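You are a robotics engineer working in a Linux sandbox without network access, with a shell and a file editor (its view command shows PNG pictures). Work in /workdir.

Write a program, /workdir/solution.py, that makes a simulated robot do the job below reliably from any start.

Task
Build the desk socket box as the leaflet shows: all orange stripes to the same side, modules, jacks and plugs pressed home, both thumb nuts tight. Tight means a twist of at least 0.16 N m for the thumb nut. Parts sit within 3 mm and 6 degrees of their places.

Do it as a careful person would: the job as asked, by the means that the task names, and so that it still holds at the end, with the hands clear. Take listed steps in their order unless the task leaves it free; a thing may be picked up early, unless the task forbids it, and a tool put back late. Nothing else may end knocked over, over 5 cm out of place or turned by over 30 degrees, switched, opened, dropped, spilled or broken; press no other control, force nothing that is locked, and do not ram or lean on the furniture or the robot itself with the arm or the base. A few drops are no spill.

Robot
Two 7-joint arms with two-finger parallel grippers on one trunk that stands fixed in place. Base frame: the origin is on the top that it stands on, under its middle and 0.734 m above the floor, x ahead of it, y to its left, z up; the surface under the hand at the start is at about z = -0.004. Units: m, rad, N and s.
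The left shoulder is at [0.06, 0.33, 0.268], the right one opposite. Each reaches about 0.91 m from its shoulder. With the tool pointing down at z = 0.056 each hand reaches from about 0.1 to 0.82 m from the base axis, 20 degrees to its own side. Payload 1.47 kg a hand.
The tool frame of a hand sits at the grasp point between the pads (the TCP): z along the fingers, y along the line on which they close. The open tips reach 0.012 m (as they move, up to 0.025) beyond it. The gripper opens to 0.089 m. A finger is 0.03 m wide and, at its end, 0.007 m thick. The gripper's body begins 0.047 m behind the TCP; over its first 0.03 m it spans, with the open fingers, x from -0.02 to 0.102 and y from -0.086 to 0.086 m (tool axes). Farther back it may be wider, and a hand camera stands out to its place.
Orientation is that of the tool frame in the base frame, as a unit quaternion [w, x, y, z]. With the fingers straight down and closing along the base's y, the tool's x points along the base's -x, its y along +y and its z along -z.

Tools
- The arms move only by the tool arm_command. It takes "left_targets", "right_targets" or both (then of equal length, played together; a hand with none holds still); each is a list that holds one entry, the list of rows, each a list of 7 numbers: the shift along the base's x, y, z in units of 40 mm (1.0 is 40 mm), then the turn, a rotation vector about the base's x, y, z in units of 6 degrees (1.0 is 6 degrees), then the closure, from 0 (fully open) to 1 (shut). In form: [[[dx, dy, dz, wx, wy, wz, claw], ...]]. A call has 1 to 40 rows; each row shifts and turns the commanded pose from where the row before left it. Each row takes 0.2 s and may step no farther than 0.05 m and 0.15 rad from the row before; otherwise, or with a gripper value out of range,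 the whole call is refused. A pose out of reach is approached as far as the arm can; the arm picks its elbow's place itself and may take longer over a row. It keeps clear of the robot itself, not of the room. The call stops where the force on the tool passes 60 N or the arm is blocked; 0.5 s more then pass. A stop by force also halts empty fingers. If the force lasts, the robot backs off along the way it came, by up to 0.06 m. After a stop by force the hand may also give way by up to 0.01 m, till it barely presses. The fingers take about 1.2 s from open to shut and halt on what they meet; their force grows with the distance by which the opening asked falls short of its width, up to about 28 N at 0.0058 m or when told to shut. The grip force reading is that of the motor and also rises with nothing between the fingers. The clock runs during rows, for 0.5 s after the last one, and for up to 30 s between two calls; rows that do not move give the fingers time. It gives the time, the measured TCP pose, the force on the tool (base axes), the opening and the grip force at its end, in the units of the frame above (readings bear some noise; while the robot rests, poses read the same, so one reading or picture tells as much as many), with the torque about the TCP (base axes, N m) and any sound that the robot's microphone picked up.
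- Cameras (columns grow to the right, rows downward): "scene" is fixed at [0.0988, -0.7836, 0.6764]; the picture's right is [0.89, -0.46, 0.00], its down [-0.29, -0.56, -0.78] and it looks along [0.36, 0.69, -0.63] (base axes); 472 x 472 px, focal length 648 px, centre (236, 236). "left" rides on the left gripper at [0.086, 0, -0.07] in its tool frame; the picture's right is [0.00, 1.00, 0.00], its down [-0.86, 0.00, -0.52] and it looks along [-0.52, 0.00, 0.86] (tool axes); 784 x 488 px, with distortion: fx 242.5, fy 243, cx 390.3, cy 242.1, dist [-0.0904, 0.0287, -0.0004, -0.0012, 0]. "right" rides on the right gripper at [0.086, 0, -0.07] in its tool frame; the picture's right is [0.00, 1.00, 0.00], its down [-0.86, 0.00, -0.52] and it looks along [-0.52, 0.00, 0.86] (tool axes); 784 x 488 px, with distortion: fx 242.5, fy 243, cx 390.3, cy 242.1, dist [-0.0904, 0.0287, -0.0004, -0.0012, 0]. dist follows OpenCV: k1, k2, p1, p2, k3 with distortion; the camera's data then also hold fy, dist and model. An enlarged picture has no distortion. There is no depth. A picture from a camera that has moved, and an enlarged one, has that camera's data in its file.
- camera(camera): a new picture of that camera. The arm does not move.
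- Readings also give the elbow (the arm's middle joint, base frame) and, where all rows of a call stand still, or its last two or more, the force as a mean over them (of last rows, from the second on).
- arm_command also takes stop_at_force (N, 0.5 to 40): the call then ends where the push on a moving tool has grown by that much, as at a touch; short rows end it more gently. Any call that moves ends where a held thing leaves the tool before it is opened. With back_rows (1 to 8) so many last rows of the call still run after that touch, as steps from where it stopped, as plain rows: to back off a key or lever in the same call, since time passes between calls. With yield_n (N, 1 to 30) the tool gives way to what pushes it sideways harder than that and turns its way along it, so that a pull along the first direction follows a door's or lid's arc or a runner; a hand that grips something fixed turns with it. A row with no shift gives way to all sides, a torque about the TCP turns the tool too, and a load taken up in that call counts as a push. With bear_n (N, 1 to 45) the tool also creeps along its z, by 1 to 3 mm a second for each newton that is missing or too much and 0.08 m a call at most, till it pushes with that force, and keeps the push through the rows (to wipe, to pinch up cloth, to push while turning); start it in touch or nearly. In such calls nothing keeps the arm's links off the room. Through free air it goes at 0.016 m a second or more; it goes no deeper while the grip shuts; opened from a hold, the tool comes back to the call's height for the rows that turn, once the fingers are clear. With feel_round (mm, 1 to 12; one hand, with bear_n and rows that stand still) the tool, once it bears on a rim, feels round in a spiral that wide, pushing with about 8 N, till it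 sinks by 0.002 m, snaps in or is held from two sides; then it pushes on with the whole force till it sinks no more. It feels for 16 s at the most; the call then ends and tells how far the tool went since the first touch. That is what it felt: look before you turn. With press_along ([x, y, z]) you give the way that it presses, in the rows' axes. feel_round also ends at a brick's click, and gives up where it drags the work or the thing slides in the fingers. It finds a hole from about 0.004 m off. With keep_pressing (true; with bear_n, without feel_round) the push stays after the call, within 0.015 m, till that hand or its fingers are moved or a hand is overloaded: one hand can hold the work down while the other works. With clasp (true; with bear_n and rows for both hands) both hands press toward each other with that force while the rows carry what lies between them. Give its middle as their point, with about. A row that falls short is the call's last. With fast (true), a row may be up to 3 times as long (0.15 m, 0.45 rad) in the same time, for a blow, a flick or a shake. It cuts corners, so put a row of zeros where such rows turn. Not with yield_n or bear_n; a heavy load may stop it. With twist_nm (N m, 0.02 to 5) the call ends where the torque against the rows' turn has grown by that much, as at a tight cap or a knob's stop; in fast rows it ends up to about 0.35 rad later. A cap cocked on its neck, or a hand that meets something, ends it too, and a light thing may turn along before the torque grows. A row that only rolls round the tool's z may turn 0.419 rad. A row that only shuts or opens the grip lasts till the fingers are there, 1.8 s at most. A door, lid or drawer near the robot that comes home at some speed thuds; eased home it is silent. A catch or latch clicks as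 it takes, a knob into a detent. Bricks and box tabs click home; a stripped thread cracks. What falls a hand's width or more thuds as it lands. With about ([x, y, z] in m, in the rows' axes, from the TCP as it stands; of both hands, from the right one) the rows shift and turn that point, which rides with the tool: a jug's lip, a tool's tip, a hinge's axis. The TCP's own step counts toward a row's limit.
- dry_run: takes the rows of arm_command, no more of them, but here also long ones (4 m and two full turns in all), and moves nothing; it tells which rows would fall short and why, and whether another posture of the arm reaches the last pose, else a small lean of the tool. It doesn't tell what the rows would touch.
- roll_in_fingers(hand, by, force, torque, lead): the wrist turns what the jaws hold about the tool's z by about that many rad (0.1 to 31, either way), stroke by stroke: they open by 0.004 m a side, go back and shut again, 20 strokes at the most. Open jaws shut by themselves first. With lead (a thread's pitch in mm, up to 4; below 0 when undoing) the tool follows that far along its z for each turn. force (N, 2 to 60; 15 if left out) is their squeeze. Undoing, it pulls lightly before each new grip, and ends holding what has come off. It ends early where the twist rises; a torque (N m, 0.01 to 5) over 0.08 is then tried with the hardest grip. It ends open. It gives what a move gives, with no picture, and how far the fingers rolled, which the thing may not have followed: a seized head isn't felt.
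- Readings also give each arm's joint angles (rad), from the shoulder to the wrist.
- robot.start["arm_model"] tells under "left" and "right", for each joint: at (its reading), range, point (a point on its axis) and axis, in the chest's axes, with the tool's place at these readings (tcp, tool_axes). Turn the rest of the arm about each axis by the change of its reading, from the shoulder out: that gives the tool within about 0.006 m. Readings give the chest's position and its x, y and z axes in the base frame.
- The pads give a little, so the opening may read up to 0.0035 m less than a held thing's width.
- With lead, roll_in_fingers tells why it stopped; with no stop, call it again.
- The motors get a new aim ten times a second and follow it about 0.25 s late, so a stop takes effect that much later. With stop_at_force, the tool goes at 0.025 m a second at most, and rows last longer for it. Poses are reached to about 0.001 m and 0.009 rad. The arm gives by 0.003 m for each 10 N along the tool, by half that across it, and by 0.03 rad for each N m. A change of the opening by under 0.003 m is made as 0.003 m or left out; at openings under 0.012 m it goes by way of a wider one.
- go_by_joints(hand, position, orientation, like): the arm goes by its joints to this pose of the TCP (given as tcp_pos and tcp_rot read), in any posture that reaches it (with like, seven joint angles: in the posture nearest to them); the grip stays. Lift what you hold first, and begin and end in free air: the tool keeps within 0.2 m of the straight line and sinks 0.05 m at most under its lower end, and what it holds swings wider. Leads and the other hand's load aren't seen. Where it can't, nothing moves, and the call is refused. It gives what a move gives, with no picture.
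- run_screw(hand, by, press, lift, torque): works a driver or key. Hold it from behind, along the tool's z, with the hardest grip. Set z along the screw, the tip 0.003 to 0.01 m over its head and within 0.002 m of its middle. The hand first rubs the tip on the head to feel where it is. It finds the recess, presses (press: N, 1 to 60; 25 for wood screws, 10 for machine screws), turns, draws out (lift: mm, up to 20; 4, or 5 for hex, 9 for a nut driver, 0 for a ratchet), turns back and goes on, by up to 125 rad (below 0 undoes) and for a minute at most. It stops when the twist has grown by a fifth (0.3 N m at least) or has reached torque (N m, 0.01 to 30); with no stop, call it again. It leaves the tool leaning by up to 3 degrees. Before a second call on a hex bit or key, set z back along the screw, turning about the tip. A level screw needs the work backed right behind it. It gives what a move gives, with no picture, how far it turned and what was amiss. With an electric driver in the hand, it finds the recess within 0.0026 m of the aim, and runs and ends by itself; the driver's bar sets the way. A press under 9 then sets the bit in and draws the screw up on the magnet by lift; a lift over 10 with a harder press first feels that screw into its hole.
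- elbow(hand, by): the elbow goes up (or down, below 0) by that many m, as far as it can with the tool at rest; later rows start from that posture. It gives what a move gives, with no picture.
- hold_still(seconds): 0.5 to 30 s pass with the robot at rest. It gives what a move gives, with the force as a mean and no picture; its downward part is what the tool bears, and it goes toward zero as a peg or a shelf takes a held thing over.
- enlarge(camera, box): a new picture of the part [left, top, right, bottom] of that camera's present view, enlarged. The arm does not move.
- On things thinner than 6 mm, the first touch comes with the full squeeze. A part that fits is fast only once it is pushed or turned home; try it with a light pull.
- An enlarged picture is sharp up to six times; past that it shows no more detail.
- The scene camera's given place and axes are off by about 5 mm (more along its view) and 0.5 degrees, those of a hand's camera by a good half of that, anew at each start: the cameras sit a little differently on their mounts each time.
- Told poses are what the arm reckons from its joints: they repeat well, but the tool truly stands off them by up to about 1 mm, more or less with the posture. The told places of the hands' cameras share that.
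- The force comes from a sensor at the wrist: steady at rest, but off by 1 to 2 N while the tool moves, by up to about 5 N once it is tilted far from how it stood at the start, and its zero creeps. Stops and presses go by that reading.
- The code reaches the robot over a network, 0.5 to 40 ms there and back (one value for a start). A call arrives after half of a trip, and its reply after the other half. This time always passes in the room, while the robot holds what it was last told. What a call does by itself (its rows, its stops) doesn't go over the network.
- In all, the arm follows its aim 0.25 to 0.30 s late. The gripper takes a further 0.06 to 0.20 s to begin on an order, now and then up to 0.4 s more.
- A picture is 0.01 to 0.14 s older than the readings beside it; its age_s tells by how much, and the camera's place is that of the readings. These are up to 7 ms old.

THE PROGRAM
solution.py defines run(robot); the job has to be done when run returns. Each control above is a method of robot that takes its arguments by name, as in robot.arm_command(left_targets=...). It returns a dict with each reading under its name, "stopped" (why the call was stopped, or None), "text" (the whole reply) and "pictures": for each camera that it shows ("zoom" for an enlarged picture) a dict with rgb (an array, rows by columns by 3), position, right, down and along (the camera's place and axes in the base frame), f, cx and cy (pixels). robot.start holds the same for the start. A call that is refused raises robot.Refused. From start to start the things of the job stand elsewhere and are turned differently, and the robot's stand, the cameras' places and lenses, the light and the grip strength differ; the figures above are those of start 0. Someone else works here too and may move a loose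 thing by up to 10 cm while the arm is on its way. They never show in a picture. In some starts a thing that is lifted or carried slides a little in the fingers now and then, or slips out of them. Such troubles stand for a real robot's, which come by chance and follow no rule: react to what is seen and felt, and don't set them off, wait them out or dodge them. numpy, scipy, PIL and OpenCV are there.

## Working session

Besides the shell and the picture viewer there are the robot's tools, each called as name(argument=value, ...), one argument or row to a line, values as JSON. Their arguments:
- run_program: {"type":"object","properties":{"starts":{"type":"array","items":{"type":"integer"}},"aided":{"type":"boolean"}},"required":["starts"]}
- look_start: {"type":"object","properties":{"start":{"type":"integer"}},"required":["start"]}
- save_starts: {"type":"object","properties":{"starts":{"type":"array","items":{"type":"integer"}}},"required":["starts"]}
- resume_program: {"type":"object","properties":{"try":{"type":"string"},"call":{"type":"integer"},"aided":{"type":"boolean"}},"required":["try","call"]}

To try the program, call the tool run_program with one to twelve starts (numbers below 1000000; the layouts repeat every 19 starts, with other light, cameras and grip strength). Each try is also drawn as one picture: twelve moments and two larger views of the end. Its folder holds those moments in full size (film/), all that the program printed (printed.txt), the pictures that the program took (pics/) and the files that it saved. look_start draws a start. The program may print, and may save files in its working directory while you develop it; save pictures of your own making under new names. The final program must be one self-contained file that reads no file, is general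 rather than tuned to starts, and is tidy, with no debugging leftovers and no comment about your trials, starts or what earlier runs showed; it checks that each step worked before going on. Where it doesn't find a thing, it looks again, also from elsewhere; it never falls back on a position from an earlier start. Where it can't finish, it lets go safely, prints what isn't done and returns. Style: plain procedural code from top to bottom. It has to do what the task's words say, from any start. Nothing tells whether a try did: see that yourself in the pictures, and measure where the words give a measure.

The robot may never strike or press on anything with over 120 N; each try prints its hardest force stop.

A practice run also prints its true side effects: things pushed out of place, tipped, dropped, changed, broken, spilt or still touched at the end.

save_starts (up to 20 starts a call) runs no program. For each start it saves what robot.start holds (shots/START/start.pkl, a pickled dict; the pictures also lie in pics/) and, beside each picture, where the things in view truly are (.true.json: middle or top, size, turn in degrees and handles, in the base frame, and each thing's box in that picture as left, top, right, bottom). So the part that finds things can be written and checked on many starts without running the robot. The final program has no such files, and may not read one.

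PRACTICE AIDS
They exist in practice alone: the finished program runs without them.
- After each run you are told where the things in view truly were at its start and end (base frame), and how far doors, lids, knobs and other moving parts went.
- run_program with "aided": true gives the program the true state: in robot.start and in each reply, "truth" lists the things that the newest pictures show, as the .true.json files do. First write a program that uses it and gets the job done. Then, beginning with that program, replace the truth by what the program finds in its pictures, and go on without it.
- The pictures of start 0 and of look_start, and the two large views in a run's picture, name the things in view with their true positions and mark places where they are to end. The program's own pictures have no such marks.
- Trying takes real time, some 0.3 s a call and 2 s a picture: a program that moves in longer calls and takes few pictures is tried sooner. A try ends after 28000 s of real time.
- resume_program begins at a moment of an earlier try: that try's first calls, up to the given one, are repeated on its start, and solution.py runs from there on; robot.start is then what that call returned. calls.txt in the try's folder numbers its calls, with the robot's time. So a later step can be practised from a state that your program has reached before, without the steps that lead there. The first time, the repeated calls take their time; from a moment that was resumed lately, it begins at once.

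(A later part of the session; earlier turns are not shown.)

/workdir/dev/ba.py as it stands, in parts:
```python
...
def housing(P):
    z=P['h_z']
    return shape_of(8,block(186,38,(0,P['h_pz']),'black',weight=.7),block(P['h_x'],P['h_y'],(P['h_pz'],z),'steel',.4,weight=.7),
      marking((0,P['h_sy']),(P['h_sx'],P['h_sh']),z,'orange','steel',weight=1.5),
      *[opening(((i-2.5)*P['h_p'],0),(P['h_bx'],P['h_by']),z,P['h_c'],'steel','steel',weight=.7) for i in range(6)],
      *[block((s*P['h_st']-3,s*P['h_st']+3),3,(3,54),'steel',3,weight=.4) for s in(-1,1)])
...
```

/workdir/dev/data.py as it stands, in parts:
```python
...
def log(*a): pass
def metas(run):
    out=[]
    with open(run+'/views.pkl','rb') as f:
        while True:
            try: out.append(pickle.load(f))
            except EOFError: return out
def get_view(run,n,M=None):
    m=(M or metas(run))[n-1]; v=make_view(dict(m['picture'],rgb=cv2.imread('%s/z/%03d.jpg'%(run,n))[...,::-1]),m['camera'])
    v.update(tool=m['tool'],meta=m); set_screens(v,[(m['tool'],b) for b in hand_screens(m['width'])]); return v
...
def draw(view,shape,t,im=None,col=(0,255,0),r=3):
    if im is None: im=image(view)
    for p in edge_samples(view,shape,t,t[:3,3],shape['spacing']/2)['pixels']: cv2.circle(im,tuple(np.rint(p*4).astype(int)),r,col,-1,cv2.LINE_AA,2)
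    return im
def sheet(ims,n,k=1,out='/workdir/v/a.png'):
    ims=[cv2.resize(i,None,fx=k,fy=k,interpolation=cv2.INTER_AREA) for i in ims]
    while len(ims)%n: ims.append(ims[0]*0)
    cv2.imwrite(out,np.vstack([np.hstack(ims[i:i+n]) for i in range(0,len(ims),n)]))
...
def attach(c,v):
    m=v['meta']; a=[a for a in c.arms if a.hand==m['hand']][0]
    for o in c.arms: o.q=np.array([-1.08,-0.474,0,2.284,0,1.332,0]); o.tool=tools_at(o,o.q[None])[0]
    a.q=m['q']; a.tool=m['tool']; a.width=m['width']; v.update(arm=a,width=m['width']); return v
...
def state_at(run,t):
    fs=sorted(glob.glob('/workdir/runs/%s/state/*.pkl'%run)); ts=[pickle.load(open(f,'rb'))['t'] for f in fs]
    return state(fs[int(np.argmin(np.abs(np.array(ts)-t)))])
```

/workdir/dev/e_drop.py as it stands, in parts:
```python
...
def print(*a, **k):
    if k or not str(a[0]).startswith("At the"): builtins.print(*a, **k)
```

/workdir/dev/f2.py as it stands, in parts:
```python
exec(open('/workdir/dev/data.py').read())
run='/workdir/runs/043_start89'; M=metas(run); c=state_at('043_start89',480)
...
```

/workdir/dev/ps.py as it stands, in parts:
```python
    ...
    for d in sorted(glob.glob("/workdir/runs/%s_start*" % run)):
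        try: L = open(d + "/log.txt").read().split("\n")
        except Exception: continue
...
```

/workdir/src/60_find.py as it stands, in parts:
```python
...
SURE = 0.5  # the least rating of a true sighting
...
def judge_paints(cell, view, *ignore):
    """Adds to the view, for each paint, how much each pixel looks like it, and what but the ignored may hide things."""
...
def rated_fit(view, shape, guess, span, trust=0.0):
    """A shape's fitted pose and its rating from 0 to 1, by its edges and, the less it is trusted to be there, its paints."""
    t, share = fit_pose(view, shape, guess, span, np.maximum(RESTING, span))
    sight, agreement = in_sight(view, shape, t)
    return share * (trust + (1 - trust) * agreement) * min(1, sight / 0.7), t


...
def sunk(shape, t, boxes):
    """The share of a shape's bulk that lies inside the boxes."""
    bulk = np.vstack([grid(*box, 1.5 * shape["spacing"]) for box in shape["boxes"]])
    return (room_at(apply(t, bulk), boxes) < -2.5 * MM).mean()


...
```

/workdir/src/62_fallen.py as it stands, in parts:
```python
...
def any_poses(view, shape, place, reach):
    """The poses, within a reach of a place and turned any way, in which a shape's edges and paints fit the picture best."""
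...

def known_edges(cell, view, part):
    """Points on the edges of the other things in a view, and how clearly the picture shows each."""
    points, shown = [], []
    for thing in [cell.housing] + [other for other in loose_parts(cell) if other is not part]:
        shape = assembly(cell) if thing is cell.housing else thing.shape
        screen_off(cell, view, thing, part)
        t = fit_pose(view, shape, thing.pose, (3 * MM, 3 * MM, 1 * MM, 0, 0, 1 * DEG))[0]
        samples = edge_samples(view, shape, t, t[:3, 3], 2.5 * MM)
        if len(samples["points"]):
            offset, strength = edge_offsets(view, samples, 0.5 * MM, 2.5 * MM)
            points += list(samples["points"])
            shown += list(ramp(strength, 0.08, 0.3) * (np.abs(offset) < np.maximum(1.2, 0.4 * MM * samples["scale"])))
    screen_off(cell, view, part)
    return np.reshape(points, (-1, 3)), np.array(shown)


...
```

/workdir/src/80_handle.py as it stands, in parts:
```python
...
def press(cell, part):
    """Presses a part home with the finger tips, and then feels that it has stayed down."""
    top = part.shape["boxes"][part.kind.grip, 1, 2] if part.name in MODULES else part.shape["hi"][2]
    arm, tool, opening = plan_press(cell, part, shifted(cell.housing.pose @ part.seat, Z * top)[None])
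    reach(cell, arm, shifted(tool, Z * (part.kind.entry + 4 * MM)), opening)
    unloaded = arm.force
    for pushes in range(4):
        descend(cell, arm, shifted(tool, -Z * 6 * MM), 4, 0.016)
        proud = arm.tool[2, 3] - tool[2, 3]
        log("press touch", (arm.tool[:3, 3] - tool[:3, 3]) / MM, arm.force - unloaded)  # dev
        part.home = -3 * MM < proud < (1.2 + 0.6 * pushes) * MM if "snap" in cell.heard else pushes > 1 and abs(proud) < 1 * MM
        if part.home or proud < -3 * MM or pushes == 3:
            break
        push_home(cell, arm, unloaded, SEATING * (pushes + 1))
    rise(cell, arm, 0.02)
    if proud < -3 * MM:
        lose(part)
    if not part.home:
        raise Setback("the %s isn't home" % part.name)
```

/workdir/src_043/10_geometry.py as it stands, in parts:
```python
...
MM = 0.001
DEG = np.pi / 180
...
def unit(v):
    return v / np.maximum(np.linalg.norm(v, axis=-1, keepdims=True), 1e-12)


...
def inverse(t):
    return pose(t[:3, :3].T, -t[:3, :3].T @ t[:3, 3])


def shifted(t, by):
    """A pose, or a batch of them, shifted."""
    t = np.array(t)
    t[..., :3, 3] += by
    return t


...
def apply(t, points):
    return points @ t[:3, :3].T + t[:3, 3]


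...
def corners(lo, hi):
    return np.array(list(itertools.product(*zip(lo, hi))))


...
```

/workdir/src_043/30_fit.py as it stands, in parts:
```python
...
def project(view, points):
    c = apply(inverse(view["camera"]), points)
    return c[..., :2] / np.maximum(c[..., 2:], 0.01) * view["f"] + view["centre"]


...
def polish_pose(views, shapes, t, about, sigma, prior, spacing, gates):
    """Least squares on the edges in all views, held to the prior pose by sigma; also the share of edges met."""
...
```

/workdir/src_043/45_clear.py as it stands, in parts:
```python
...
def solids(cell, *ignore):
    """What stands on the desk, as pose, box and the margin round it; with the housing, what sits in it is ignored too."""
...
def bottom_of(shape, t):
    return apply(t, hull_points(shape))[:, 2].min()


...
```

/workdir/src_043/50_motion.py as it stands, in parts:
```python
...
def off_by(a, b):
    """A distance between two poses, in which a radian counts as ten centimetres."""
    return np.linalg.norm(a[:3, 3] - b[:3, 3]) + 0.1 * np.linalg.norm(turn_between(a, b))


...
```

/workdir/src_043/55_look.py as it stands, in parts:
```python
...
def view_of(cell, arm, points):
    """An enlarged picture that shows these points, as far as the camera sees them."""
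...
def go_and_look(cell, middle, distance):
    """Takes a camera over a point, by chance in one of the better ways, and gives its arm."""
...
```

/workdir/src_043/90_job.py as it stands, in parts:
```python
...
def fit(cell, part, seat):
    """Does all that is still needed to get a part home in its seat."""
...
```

View /workdir/v/a.png

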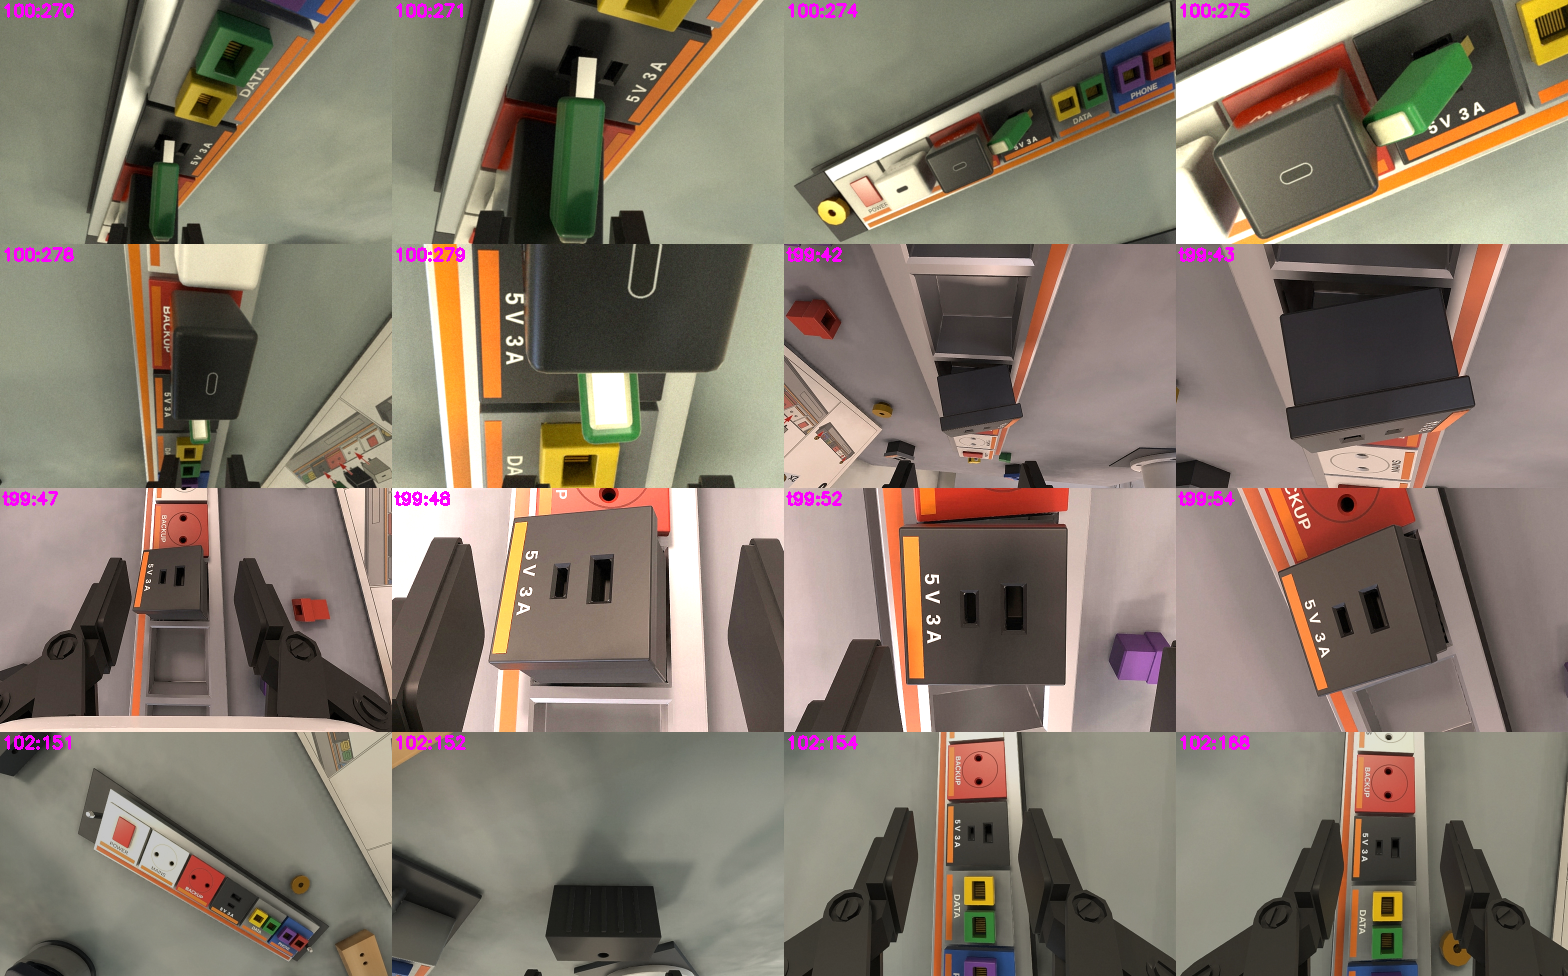

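```bash
cd /workdir; sed -n '/^def go_and_look/,/^$/p' src/55_look.py; cat > /tmp/e.py <<'EOF'
exec(open('/workdir/dev/ed.py').read())
s=open('/workdir/src/62_fallen.py').read()
s=s[:s.index('def known_edges')]+'''def joint_fit(views, shape, guess, eye):
    """The rating and the pose of a shape in several pictures, from a guess whose distance from the eye is unsure."""
    ray, sigma = unit(apply(guess, shape["middle"]) - eye), np.array([10 * MM] * 3 + [10 * DEG] * 3)
    fits = [polish_pose(views, [shape] * len(views), t, shape["middle"], sigma, t, shape["spacing"], np.array([3, 2, 1.4, 1]) * MM)
            for t in shifted([guess] * 7, np.arange(-18, 19, 6)[:, None] * MM * ray)]
    t = max(fits, key=lambda fit: fit[1])[0]
    ratings = sorted(rated_fit(view, shape, t, (0.6 * MM, 0.6 * MM, 0, 0, 0, 0))[0] for view in views)
    return np.sqrt(ratings[-2] * np.mean(ratings)), t


def best_perched(cell, views, part, places):
    """The best rating and pose of a part that lies on or against something near one of some places."""
    shape, taken, best = part.shape, solids(cell), (0.0, None)
    for view, place in itertools.product(views, places):
        fits = [rated_fit(view, shape, guess, (4 * MM, 4 * MM, 8 * MM, 10 * DEG, 10 * DEG, 10 * DEG)) for guess in any_poses(view, shape, place, 0.065)]
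        tried = []
        for rating, guess in sorted(fits, key=lambda fit: -fit[0]):
            if rating > max(0.45, 0.9 * best[0]) and all(off_by(guess, other) > 0.025 for other in tried):
                tried.append(guess)
                rating, t = joint_fit(views, shape, guess, view["camera"][:3, 3])
                if bottom_of(shape, t) > cell.desk - 3 * MM and sunk(shape, t, taken) < 0.5:
                    best = max(best, (rating, t), key=lambda fit: fit[0])
    return best


def find_fallen(cell, part):
    """Looks from several sides whether a missing part lies on the housing, or leans on something where it was last seen."""
    on_housing = apply(cell.housing.pose, np.array([(x, 0, 0.06) for x in (-0.15, -0.05, 0.05, 0.15)]))
    for places in (on_housing, np.array([(*part.last_seen[:2], cell.desk + 0.018)])):
        region = (places[:, None] + corners((-0.05, -0.05, 0), (0.05, 0.05, 0))).reshape(-1, 3)
        views = [view_of(cell, go_and_look(cell, places.mean(0), 0.3), region) for _ in range(3)]
        for view in views:
            judge_paints(cell, view)
        rating, t = best_perched(cell, views, part, places)
        log("  perched", part.name, rating, *([] if t is None else [apply(inverse(cell.housing.pose) @ t, part.shape["middle"]) / MM, t[2, :3]]))  # dev
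        if rating > SURE:
            part.pose, part.rating = t, rating
            return
'''
open('/workdir/src/62_fallen.py','w').write(s)
EOF
python3 /tmp/e.py
cat > dev/f3.py <<'EOF'
"""multi-view search on the pictures after each deliberate drop"""
exec(open('/workdir/dev/data.py').read())
import re
ims=[]
for st in sys.argv[2:]:
    run='/workdir/runs/044_start'+st; M=metas(run); L=open(run+'/log.txt').read().split('\n')
    for i,l in enumerate(L):
        if 'SETBACK DROPPED' not in l: continue
        name=l.split('DROPPED ')[1].strip(); c=state_at('044_start'+st,float(l[:6])+1)
        pics=[]
        for x in L[i+1:]:
            if 'gripped' in x or 'SETBACK' in x or 'press touch' in x: break
            if ' picture ' in x: pics.append(int(x.split()[2]))
        c.housing.pose=dict(M[pics[min(2,len(pics)-1)]-1]['things'])['housing']
        part=[p for p in c.parts if p.name==name and p.pose is None][0]
        places=apply(c.housing.pose,np.array([(x,0,0.06) for x in (-0.15,-0.05,0.05,0.15)]))
        V=[attach(c,get_view(run,n,M)) for n in pics[:4]]
        V=[v for v in V if (np.abs(project(v,places)/v['size']-0.5)<0.5).all(1).sum()>=3][:3]
        for v in V: judge_paints(c,v)
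        t0=time.time(); r,t=best_perched(c,V,part,places)
        base=max(np.linalg.norm(a['camera'][:3,3]-b['camera'][:3,3]) for a in V for b in V)
        print(st,l[:6],name,len(V),'base %.2f cpu %.0f rating %.2f'%(base,time.time()-t0,r),*([] if t is None else [(apply(inverse(c.housing.pose)@t,part.shape['middle'])/MM).round(),t[2,:3].round(2)]),flush=True)
        if r>0.35:
            v=V[0]; im=draw(v,part.shape,t,r=2); p=project(v,apply(t,part.shape['middle'])); k=int(0.04*v['f']/0.3)
            im=cv2.resize(cv2.getRectSubPix(im,(2*k,2*k),tuple(map(float,p))),(220,220),interpolation=cv2.INTER_CUBIC); cv2.putText(im,'%s %s %.2f'%(st,l[:4],r),(2,14),0,0.5,(255,0,255),2); ims.append(im)
sheet(ims,7,out='/workdir/v/%s.png'%sys.argv[1])
EOF
(timeout 570 python3 dev/f3.py a 95 96 97 101 > /tmp/a.txt 2>&1 & timeout 570 python3 dev/f3.py b 98 99 100 102 > /tmp/b.txt 2>&1; wait); cat /tmp/a.txt /tmp/b.txt
```

```text
def go_and_look(cell, middle, distance):
    """Takes a camera over a point, by chance in one of the better ways, and gives its arm."""
    choices = vantages(cell, middle, distance, [arm for arm in cell.arms if not arm.held])[:6]
    for i in np.argsort(np.arange(len(choices)) + 6 * cell.dice.random(len(choices)))[:3]:
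        try:
            reach(cell, *choices[i])
            return choices[i][0]
        except Setback as setback:
            log(setback)  # dev
            continue
    raise Setback("found no place to look from")
95  263.9 switch module 2 base 0.00 cpu 21 rating 0.90 [-117.    4.   60.] [-0.43 -0.44  0.79]
95  355.7 white socket module 2 base 0.02 cpu 22 rating 0.84 [-75.   1.  62.] [ 0.44 -0.44  0.78]
95  508.2 red socket module 2 base 0.02 cpu 27 rating 0.92 [-24.   3.  61.] [0.11 0.22 0.97]
96  142.3 white socket module 3 base 0.29 cpu 32 rating 0.79 [-72.   0.  61.] [0.46 0.5  0.74]
96  315.0 data module 2 base 0.02 cpu 24 rating 0.81 [78.  4. 62.] [-0.06 -0.04  1.  ]
96  573.6 green jack 3 base 0.37 cpu 134 rating 0.75 [111.   5.  63.] [-0.54  0.68  0.49]
96  976.4 end cap 3 base 0.22 cpu 30 rating 0.81 [25.  5. 53.] [ 0.12 -0.97  0.23]
96 1411.1 thumb nut 2 base 0.00 cpu 72 rating 0.99 [-159.    0.   53.] [ 0.   -0.02  1.  ]
96 1747.8 charger 2 base 0.00 cpu 20 rating 0.80 [-75.   6.  64.] [-0.09 -0.14  0.99]
96 1926.6 adaptor 3 base 0.07 cpu 43 rating 0.59 [26.  7. 53.] [-0.97  0.23  0.02]
97  162.0 white socket module 3 base 0.12 cpu 33 rating 0.00
97  320.1 red socket module 2 base 0.02 cpu 22 rating 0.84 [-23.  -0.  49.] [0.54 0.   0.84]
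98  302.2 white socket module 3 base 0.12 cpu 32 rating 0.81 [-67.  -2.  60.] [-0.39  0.4   0.83]
98  446.7 charging module 2 base 0.02 cpu 19 rating 0.79 [23.  3. 56.] [-0.   -0.32  0.95]
98  744.1 green jack 2 base 0.00 cpu 82 rating 0.00
98 1337.5 thumb nut 2 base 0.00 cpu 95 rating 0.92 [-170.   11.   49.] [ 0.53 -0.64 -0.55]
98 1907.7 charger 2 base 0.02 cpu 22 rating 0.74 [-69.   4.  50.] [-0.25 -0.54  0.8 ]
99  278.0 charging module 3 base 0.30 cpu 33 rating 0.74 [21. -2. 61.] [ 0.18 -0.09 -0.98]
99  445.2 data module 3 base 0.13 cpu 37 rating 0.81 [85.  4. 61.] [0.02 0.01 1.  ]
99 1392.5 end cap 2 base 0.03 cpu 23 rating 0.82 [22.  2. 53.] [-0.4   0.89  0.21]
99 1551.9 thumb nut 2 base 0.00 cpu 63 rating 0.86 [-169.  -14.   53.] [ 0.02 -0.01  1.  ]
99 1642.3 thumb nut 2 base 0.02 cpu 77 rating 0.44 [58. -1. 62.] [-0.13 -0.25  0.96]
100  270.0 switch module 2 base 0.00 cpu 24 rating 0.67 [-90.  -0.  49.] [ 0.19  0.03 -0.98]
100  386.3 white socket module 3 base 0.18 cpu 33 rating 0.75 [-67.  -0.  61.] [-0.43  0.43  0.79]
```

```bash
cd /workdir && ls && wc -l src/*
```

```text
dev
pics
runs
shots
solution.py
src
src_037
src_042
src_043
start0
v
    16 src/00_head.py
    63 src/10_geometry.py
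   125 src/20_build.py
   130 src/25_parts.py
   191 src/30_fit.py
    67 src/40_arm.py
   147 src/45_clear.py
   183 src/50_motion.py
   129 src/55_look.py
   398 src/60_find.py
    92 src/62_fallen.py
   171 src/70_plan.py
   282 src/80_handle.py
   124 src/85_nuts.py
   126 src/87_room.py
   143 src/90_job.py
  2387 total
```

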